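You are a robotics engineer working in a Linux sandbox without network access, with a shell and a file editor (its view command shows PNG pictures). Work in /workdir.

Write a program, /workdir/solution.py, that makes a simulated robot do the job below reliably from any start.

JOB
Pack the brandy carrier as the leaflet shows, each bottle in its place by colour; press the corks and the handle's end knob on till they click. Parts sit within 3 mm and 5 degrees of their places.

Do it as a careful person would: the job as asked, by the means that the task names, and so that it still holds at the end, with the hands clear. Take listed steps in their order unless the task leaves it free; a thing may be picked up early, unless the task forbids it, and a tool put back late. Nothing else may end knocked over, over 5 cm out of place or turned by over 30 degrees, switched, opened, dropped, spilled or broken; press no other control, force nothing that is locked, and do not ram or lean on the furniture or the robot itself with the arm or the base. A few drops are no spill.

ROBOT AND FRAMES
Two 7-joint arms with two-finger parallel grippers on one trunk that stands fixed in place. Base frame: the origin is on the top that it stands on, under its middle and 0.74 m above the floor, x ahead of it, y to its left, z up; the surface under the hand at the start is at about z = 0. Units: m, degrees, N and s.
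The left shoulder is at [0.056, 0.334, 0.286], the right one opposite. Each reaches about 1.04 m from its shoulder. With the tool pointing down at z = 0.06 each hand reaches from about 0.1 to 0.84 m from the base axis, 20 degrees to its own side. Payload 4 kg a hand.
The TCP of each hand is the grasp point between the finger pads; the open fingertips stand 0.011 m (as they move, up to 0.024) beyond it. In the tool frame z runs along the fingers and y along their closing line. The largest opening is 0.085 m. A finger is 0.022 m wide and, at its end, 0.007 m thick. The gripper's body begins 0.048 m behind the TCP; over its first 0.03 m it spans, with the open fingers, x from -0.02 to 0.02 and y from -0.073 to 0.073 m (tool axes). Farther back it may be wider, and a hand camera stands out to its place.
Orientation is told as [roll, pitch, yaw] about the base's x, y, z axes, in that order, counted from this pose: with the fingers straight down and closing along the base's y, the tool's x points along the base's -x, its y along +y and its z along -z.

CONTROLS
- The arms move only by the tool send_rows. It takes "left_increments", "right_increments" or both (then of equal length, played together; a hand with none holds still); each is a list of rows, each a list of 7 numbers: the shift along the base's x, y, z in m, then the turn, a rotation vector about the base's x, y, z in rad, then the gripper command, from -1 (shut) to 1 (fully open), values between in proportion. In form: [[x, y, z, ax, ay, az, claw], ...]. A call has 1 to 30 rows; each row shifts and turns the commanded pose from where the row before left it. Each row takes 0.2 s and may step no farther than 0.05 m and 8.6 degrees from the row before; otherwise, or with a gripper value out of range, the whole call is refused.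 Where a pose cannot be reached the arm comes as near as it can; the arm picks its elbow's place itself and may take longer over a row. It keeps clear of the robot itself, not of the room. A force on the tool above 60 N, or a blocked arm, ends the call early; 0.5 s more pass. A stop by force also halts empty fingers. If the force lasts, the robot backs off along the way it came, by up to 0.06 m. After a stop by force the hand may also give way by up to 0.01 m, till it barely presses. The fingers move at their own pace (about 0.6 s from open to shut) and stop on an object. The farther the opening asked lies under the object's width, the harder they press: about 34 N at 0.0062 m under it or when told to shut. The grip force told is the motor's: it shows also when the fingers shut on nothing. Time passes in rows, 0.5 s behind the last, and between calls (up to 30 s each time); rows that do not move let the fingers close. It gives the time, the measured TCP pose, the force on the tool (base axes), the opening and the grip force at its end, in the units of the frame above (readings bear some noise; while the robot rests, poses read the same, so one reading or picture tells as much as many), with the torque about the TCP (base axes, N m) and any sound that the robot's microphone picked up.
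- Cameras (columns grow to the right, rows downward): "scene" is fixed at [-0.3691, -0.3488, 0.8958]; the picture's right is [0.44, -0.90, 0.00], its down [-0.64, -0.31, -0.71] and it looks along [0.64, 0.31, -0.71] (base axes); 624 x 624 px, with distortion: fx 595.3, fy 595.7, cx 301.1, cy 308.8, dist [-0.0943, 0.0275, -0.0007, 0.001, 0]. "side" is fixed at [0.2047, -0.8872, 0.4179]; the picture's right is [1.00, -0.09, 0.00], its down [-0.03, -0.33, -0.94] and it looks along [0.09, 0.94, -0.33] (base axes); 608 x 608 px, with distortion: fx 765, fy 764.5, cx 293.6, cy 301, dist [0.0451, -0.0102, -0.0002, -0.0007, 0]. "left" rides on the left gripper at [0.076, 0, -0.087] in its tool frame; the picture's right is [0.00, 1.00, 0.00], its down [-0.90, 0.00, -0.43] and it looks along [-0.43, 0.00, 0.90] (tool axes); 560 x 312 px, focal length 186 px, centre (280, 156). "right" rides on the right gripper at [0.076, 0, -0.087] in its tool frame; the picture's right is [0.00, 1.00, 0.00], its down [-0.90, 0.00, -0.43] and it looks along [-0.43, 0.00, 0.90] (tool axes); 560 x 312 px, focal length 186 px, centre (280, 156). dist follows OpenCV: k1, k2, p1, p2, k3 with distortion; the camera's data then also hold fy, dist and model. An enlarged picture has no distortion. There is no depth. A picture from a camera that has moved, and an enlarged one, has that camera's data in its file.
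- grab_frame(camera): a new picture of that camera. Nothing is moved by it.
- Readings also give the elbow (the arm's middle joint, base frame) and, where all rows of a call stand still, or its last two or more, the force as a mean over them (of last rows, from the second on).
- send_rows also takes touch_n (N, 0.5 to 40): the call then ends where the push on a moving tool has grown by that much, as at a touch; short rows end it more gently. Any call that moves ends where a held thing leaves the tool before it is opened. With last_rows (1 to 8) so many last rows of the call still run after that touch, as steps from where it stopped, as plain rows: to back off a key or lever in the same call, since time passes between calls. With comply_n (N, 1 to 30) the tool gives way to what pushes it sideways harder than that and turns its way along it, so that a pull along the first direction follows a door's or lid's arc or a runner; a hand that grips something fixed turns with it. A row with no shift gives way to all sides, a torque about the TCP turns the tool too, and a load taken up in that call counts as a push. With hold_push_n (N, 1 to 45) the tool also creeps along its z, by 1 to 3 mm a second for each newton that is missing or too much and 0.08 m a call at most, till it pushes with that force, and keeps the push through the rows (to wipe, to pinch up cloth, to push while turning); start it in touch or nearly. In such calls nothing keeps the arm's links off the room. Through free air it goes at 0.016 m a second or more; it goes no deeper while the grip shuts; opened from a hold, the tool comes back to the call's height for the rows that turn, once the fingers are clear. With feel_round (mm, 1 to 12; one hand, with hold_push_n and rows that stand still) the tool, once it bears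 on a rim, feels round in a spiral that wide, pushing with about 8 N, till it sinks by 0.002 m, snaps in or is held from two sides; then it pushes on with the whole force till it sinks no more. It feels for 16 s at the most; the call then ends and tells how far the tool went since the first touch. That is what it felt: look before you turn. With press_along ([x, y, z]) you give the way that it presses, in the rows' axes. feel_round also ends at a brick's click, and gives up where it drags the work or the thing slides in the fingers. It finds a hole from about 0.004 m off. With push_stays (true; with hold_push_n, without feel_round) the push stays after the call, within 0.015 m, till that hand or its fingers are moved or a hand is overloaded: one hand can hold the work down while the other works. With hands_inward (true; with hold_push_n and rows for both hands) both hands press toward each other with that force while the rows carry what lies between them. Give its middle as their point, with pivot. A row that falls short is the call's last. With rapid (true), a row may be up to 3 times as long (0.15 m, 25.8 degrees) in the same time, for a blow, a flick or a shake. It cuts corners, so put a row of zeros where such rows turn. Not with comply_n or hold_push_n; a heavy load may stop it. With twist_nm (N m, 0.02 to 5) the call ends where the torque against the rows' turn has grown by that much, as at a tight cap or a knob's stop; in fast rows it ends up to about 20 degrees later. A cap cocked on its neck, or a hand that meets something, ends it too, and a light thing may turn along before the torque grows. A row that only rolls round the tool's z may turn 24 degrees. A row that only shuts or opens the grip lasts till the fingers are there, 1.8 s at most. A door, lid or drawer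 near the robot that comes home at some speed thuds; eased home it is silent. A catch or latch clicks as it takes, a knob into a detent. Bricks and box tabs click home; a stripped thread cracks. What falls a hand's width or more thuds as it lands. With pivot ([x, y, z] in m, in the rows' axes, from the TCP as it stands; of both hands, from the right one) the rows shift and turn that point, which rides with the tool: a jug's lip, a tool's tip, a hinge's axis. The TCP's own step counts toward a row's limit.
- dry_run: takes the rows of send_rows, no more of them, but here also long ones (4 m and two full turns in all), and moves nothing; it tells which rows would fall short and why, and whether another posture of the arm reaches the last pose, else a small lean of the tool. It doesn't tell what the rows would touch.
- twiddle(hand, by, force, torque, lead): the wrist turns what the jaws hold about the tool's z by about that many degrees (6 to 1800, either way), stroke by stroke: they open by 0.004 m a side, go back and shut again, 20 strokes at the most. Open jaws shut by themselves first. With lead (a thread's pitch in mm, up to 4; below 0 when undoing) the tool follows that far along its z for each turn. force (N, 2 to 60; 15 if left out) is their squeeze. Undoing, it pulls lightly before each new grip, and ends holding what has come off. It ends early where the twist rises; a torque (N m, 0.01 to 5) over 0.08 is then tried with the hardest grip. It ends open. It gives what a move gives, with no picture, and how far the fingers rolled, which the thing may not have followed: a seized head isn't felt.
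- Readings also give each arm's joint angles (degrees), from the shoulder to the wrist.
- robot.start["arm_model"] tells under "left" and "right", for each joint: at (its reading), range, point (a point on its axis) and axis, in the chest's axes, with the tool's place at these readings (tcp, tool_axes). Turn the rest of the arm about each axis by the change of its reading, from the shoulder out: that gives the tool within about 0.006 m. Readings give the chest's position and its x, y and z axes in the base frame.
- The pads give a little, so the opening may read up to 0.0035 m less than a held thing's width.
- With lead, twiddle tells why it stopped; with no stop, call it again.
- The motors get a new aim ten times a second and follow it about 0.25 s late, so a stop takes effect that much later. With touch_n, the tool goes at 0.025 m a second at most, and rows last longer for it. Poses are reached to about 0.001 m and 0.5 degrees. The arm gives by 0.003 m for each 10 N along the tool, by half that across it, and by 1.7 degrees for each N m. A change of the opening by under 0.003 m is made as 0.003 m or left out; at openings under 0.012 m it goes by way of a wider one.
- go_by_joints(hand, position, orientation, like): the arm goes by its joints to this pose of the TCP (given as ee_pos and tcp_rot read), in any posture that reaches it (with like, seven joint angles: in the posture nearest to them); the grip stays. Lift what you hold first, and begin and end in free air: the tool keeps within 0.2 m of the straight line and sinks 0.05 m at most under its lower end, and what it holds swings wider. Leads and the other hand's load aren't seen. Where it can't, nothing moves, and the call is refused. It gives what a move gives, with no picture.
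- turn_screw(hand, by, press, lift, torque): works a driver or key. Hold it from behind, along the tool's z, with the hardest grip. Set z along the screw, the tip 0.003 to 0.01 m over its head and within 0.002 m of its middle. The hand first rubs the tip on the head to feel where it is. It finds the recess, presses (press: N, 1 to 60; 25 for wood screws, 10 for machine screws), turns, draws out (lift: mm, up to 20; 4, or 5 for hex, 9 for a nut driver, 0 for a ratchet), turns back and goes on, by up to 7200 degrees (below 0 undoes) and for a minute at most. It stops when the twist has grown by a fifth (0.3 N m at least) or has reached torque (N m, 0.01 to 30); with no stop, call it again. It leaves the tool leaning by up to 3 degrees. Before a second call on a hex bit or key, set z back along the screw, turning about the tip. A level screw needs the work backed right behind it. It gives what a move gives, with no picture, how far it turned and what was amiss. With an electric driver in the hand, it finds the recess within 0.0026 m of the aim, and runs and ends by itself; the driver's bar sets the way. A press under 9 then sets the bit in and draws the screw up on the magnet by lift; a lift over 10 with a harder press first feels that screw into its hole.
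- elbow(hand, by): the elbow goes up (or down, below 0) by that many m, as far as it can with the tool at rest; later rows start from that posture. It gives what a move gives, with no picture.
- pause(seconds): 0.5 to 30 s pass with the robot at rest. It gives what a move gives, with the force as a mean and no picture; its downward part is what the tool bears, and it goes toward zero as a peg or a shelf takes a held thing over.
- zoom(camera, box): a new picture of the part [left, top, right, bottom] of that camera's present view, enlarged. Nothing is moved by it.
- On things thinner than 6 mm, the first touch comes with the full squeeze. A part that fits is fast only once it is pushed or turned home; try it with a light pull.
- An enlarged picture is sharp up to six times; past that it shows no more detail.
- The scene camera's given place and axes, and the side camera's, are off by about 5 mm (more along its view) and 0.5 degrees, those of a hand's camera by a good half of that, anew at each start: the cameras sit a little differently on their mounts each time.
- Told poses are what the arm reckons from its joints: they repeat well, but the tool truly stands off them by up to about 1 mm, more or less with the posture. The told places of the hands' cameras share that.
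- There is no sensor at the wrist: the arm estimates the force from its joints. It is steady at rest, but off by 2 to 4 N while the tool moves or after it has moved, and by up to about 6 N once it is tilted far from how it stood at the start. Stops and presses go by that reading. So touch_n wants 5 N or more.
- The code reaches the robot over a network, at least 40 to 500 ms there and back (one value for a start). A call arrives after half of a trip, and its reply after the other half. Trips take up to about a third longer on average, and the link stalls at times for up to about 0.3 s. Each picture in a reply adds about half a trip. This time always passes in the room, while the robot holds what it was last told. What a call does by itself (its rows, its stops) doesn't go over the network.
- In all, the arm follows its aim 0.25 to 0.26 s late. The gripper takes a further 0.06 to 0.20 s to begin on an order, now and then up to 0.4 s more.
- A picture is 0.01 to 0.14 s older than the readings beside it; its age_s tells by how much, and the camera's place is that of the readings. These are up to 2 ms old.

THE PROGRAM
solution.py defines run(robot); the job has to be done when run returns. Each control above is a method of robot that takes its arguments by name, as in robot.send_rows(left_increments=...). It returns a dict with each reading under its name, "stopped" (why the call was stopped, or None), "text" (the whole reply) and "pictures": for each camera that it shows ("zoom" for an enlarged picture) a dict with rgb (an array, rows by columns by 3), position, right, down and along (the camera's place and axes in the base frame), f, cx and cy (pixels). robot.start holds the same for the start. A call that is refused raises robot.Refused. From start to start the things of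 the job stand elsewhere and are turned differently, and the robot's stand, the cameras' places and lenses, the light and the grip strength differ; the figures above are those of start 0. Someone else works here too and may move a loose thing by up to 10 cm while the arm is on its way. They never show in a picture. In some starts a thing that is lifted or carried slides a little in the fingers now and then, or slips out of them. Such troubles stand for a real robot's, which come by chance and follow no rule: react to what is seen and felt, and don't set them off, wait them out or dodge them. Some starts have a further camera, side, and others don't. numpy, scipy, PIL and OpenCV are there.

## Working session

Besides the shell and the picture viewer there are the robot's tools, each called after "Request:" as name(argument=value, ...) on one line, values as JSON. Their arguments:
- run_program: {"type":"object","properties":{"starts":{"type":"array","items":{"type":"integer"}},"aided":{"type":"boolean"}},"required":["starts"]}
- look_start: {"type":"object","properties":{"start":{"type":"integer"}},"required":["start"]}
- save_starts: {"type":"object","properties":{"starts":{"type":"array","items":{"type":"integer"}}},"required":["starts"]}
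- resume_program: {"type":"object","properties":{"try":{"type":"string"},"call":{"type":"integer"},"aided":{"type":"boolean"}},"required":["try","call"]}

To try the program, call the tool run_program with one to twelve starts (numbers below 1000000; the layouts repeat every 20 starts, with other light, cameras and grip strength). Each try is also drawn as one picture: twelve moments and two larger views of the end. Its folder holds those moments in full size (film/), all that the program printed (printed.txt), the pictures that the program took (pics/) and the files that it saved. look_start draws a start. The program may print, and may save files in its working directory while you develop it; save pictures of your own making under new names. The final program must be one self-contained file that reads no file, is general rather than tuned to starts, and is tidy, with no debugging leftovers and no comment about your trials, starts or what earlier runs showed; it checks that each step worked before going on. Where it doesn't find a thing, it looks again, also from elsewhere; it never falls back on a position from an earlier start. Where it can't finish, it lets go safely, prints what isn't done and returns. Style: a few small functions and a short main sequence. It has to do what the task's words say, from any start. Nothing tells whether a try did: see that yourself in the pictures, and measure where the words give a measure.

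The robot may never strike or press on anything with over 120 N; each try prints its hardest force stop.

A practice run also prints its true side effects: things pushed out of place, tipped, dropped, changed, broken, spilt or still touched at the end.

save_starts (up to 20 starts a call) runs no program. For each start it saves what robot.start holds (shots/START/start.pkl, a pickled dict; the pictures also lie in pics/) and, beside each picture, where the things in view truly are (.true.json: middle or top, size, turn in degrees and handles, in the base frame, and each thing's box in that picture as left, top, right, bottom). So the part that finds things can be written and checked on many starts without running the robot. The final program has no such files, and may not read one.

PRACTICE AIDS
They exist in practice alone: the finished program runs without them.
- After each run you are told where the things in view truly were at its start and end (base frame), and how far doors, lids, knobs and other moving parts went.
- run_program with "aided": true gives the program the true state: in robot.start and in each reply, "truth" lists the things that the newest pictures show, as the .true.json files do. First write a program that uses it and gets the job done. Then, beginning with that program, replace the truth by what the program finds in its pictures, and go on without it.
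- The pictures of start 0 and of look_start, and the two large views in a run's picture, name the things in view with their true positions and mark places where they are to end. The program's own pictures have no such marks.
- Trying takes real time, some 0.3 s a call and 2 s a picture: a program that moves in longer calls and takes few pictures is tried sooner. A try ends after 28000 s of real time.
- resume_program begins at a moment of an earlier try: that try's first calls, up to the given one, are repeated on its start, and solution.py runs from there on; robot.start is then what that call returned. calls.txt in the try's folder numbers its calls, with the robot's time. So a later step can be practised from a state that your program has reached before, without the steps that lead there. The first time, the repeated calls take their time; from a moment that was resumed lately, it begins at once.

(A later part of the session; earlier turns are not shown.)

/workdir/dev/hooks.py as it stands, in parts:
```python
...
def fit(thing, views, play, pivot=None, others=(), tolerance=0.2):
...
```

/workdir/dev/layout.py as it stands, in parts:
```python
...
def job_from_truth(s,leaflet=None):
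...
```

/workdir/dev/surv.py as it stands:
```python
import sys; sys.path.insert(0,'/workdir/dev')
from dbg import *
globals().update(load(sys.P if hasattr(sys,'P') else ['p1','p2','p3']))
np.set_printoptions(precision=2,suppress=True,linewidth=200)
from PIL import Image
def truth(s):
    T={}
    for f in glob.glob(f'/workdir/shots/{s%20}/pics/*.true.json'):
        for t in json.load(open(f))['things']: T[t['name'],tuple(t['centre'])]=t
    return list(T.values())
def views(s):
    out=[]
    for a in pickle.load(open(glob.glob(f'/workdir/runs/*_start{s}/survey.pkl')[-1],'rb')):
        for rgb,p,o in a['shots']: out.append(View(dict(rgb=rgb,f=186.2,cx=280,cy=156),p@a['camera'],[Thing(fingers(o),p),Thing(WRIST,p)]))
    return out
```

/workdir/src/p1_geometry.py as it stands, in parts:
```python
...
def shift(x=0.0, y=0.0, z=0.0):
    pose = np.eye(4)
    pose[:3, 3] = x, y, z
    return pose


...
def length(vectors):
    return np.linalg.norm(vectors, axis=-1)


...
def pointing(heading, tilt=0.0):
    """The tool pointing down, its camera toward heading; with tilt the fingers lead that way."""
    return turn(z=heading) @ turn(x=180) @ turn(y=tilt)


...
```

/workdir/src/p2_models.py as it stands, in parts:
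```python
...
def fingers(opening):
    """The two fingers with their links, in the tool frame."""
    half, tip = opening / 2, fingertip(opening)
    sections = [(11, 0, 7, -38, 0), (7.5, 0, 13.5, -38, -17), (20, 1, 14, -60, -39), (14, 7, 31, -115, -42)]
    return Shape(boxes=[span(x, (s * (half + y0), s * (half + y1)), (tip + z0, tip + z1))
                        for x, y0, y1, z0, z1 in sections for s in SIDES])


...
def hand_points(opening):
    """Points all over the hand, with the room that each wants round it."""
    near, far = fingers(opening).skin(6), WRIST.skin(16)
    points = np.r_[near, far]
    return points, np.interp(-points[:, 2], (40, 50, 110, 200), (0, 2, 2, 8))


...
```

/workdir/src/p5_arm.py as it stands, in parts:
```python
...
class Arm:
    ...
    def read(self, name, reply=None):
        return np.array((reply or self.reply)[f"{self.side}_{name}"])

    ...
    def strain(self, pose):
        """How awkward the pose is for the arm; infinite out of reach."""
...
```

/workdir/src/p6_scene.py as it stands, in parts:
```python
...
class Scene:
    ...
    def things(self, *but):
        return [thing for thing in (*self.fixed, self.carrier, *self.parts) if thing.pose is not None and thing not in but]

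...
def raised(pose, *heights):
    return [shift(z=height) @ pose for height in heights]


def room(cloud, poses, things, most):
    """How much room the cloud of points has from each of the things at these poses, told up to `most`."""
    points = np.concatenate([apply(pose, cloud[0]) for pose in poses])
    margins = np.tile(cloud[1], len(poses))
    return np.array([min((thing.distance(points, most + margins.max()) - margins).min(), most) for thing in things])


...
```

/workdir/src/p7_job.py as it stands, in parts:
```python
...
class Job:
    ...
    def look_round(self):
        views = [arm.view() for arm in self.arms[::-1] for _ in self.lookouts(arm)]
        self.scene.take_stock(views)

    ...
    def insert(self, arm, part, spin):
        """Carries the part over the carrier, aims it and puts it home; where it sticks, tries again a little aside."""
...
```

View /workdir/tmp/m.png

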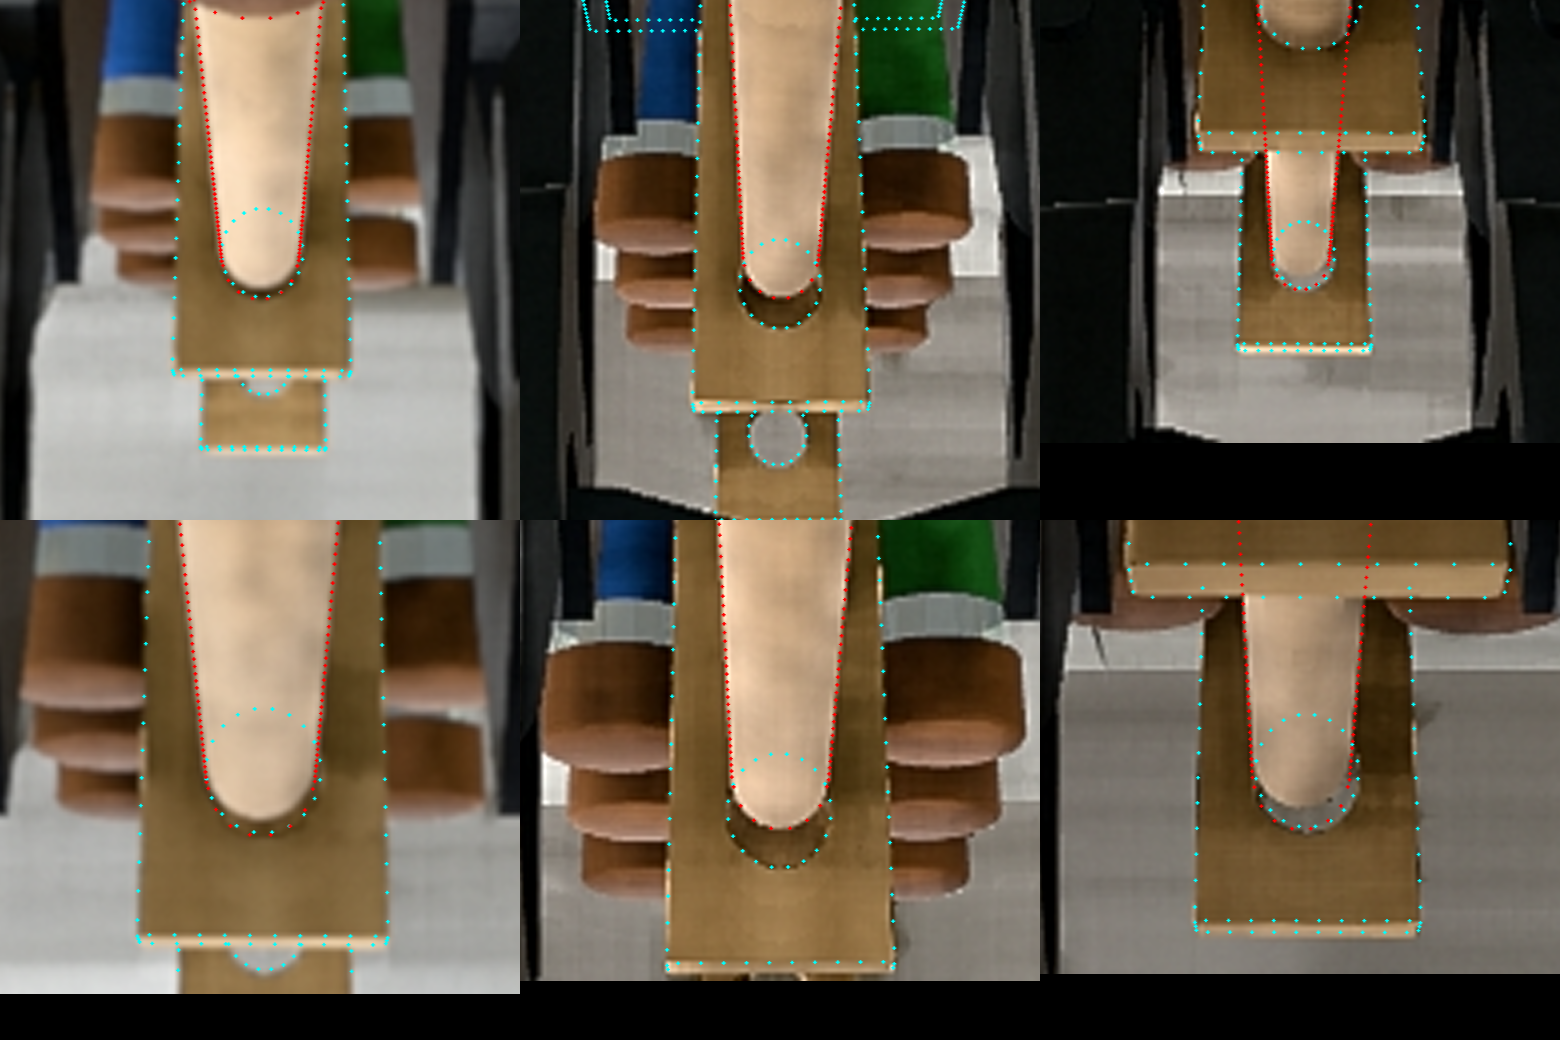

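```bash
cd /workdir; export OMP_NUM_THREADS=1 OPENBLAS_NUM_THREADS=1; cat > tmp/t2.py <<'EOF'
import sys,re,collections; sys.path.insert(0,'/workdir/dev')
from layout import *
post=collections.defaultdict(list)
for run in sorted(glob.glob('runs/01[01]_start*')):
    s=int(run.split('start')[1]); T=truth(s); L=open(run+'/log.txt').read().splitlines(); prev=''
    for i,l in enumerate(L):
        if not l.startswith(' '): prev=l
        m=re.search(r'fit(\d+) (.*) share (\S+) d\[(.*?)\] at \[(.*?)\]',l)
        if not m: continue
        k=m[2].split()[-1]; p=np.array(m[5].split(),float); d=np.array(m[4].split(),float)
        if prev.startswith('take ') and k in('cork','bottle','carrier'):
            e=min(np.hypot(*(1000*np.array(t['centre'][:2])-p[:2])) for t in T if t['name'].endswith(k))
            if e>3: print(run,m[2],m[3],p,round(e))
        if prev.startswith('release') and k!='carrier': post[k].append((float(m[3]),round(length(d[:3]),1),round(length(d[3:]),1)))
for k,v in post.items(): v=np.array(v); print(k,len(v),'share',np.sort(v[:,0])[:8],'shift',np.sort(v[:,1])[-6:],'turn',np.sort(v[:,2])[-6:])
j=job_from_truth(6); sc=j.scene; part=sc.parts[6]; print(part.name,part.pose[:3,3])
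for arm in j.arms:
    for tilt in range(-50,51,10):
        row=''
        for h in range(0,360,15):
            p=part.pose@shift(z=98)@pointing(h,tilt)@shift(z=-24); st=max(arm.strain(q) for q in raised(p,0,45,180))
            g=room(hand_points(45),raised(p,0,45,110,180),sc.things(part),12).min()
            row+=' ---' if st==np.inf else '   x' if g<.5 else f'{st:4.0f}'
        print(arm.side[0],f'{tilt:3}',row)
EOF
python3 tmp/t2.py
```

```text
runs/011_start10 black bottle 0.81 [330.36 136.01  -0.6 ] 3
runs/011_start12 purple bottle's cork 0.46 [ 354.89 -199.98   -0.46] 9
runs/011_start12 purple bottle's cork 0.49 [ 354.44 -200.03   -0.54] 9
runs/011_start12 green bottle's cork 0.31 [  19.7  -201.33    0.03] 95
runs/011_start12 green bottle's cork 0.34 [ 354.32 -200.63   -0.22] 8
runs/011_start12 green bottle's cork 0.34 [ 354.09 -200.67   -0.19] 8
runs/011_start5 black bottle 0.77 [428.88 148.72   0.42] 5
runs/011_start5 purple bottle 0.79 [354.86 331.75   0.81] 5
runs/011_start5 green bottle's cork 0.91 [ 85.87 -36.28  -0.32] 6
card 14 share [0.89 0.9  0.92 0.94 0.95 0.96 0.98 0.99] shift [1.  1.1 1.1 1.1 1.7 1.8] turn [0.7 0.7 0.9 0.9 1.1 1.2]
bottle 47 share [0.69 0.72 0.72 0.72 0.73 0.74 0.75 0.76] shift [1.9 1.9 1.9 2.  2.1 2.3] turn [0.6 0.6 0.6 0.6 0.6 0.8]
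cork 45 share [0.71 0.74 0.75 0.76 0.76 0.78 0.78 0.78] shift [1.9 2.  2.  2.1 2.1 2.6] turn [0.8 0.8 0.9 1.  1.  1.2]
rod 8 share [0.82 0.83 0.87 0.88 0.88 0.88 0.9  0.9 ] shift [1.2 1.3 1.4 1.5 1.8 2. ] turn [0.6 0.6 0.6 0.8 0.9 1. ]
yellow bottle [127. 260.   0.]
l -50    x   x   x   x --- --- --- --- --- --- --- --- --- --- ---   x   x   x   x   x   x   0   0   x
l -40    x   x --- --- --- --- --- --- --- --- --- --- --- --- --- --- ---   x   x   x   x   0   0   0
l -30  --- --- --- --- --- --- --- --- --- --- --- --- --- --- --- --- --- --- ---   x   x   0   0   1
l -20  --- --- --- --- --- --- --- --- --- --- --- --- --- --- --- --- --- --- --- --- --- --- --- ---
l -10  --- --- --- --- --- --- --- --- --- --- --- --- --- --- --- --- --- --- --- --- --- --- --- ---
l   0  --- --- --- --- --- --- --- --- --- --- --- --- --- --- --- --- --- --- --- --- --- --- --- ---
l  10  --- --- --- --- --- --- --- --- --- --- --- --- --- --- --- --- --- --- --- --- --- --- --- ---
l  20  --- --- --- --- --- --- --- --- --- --- --- --- --- --- --- --- --- --- --- --- --- --- --- ---
l  30  --- --- --- --- --- --- --- --- --- --- --- --- --- --- --- --- --- --- --- --- --- --- --- ---
l  40  --- --- --- --- --- --- --- --- --- --- --- --- --- --- --- --- --- --- --- --- --- --- --- ---
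l  50  --- --- --- --- --- --- --- --- --- --- --- --- --- --- --- --- --- --- --- --- --- --- --- ---
r -50    x --- --- --- --- --- --- --- --- --- --- ---   x   x   x --- --- --- --- --- ---   3   2   x
r -40    x --- --- --- --- --- --- --- --- --- ---   x   x   x   x   x --- --- --- ---   x   2   2   2
r -30    x --- --- --- --- --- --- --- --- --- ---   x   x   x   x   x   x --- ---   x   x   2   2   2
r -20    x   x --- --- --- --- --- --- --- --- ---   x   x   x   x   x   x --- ---   x   x   x   x   x
r -10    x   x   x --- --- --- --- --- ---   x   x   x   x   x   x   x   x --- ---   x   x   x   x   x
r   0    x   x   x   x   x   x   x   x   x   x   x   x   x   x   x   x   x --- ---   x   x   x   x   x
r  10    x   x   x   x   x   x   x   x   x   x   x   x   x   x   x --- --- --- --- --- ---   x   x   x
r  20    x   x   x   x   x   x   x   x   x   x   x   x   x   x --- --- --- --- --- --- --- --- ---   x
r  30    x   x   x   x   x --- ---   x   x   x   x   x   x --- --- --- --- --- --- --- --- --- ---   x
r  40    x   x   x   x --- --- --- ---   4   3   3   3   x --- --- --- --- --- --- --- --- --- ---   x
r  50    x   x   x --- --- --- --- --- ---   5   3   3   x --- --- --- --- --- --- --- --- --- --- ---
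```

```bash
cd /workdir
cp -r src src_v1; cat > tmp/t2.py <<'EOF'
import re,glob,collections,numpy as np
D=collections.defaultdict(list)
for f in glob.glob('runs/01[01]_start*/log.txt'):
    L=open(f).read().splitlines(); head=''
    for i,l in enumerate(L):
        if not l.startswith(' '): head=l; n=0; continue
        m=re.search(r'F\[(.*?)\]',l)
        if m and head.startswith('insert') and 'stopped' not in l: D[head.split()[-1]].append(float(m[1].split()[2]))
for k,v in D.items(): print(k,len(v),np.mean(v).round(2),(np.std(v)/len(v)**.5).round(2))
EOF
python3 tmp/t2.py; grep -h "F\[.*w[0-9.]* g" runs/011_start5/log.txt | sed -n 14,22p | cut -c1-140
```

```text
card 113 0.73 0.13
bottle 213 -1.82 0.09
cork 231 0.94 0.27
rod 59 0.59 0.13
knob 12 -0.33 0.34
  80.3 l n22  -> [359.7 280.3 379.8] h-0.2 t14.4 err[-0.3  0.3 -0.2  0.3  0.6 -0.2] F[-1. -1. -2.] w85.3 g0 e45  
  89.1 l n19  -> [339.8  50.4 380.2] h235.6 t14.9 err[-0.2  0.4  0.2  0.  -0.1  0.6] F[1. 0. 0.] w85.3 g0 e59  
  94.7 l n22  -> [480.4  59.7 380. ] h-10.3 t5.4 err[ 0.4 -0.3  0.  -0.5 -0.3 -0.3] F[-1. -2. -1.] w85.3 g0 e30  
  106.3 l n31  -> [259.8 490.4 379.5] h40.2 t9.6 err[-0.2  0.4 -0.5 -0.5  0.1  0.2] F[ 2. -1.  0.] w85.3 g0 e48  
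  114.6 r n31  -> [399.7 -33.4 300. ] h47.4 t11.7 err[ 0.  -0.1  0.7 -0.4  0.1 -0.6] F[1. 0. 2.] w85.3 g0 e31  
  123.8 r n1  -> [399.4 -33.5 299.9] h47.9 t11.7 err[ 0.  -0.1  0.1 -0.1  0.1  0.6] F[1. 0. 1.] w31.7 g0 e31  
  132.8 r n19  -> [226.7 125.5 211. ] h167.6 t0.2 err[-0.   0.3  0.1  0.   0.2 -0.2] F[2. 2. 2.] w31.7 g0 e127  
  136.9 r n3 {'touch_n': 7} -> [227.3 123.7 166.4] h168.0 t-0.2 err[-0.  -0.2 -0.3 -0.3 -0.1  0.3] F[1. 1. 2.] w31.7 g0 e131  
  138.3 r n1  -> [227.1 123.8 166.2] h168.0 t-0.2 err[-0.2  0.1 -0.2  0.2 -0.   0. ] F[0. 2. 3.] w7.9 g37 e132  
```

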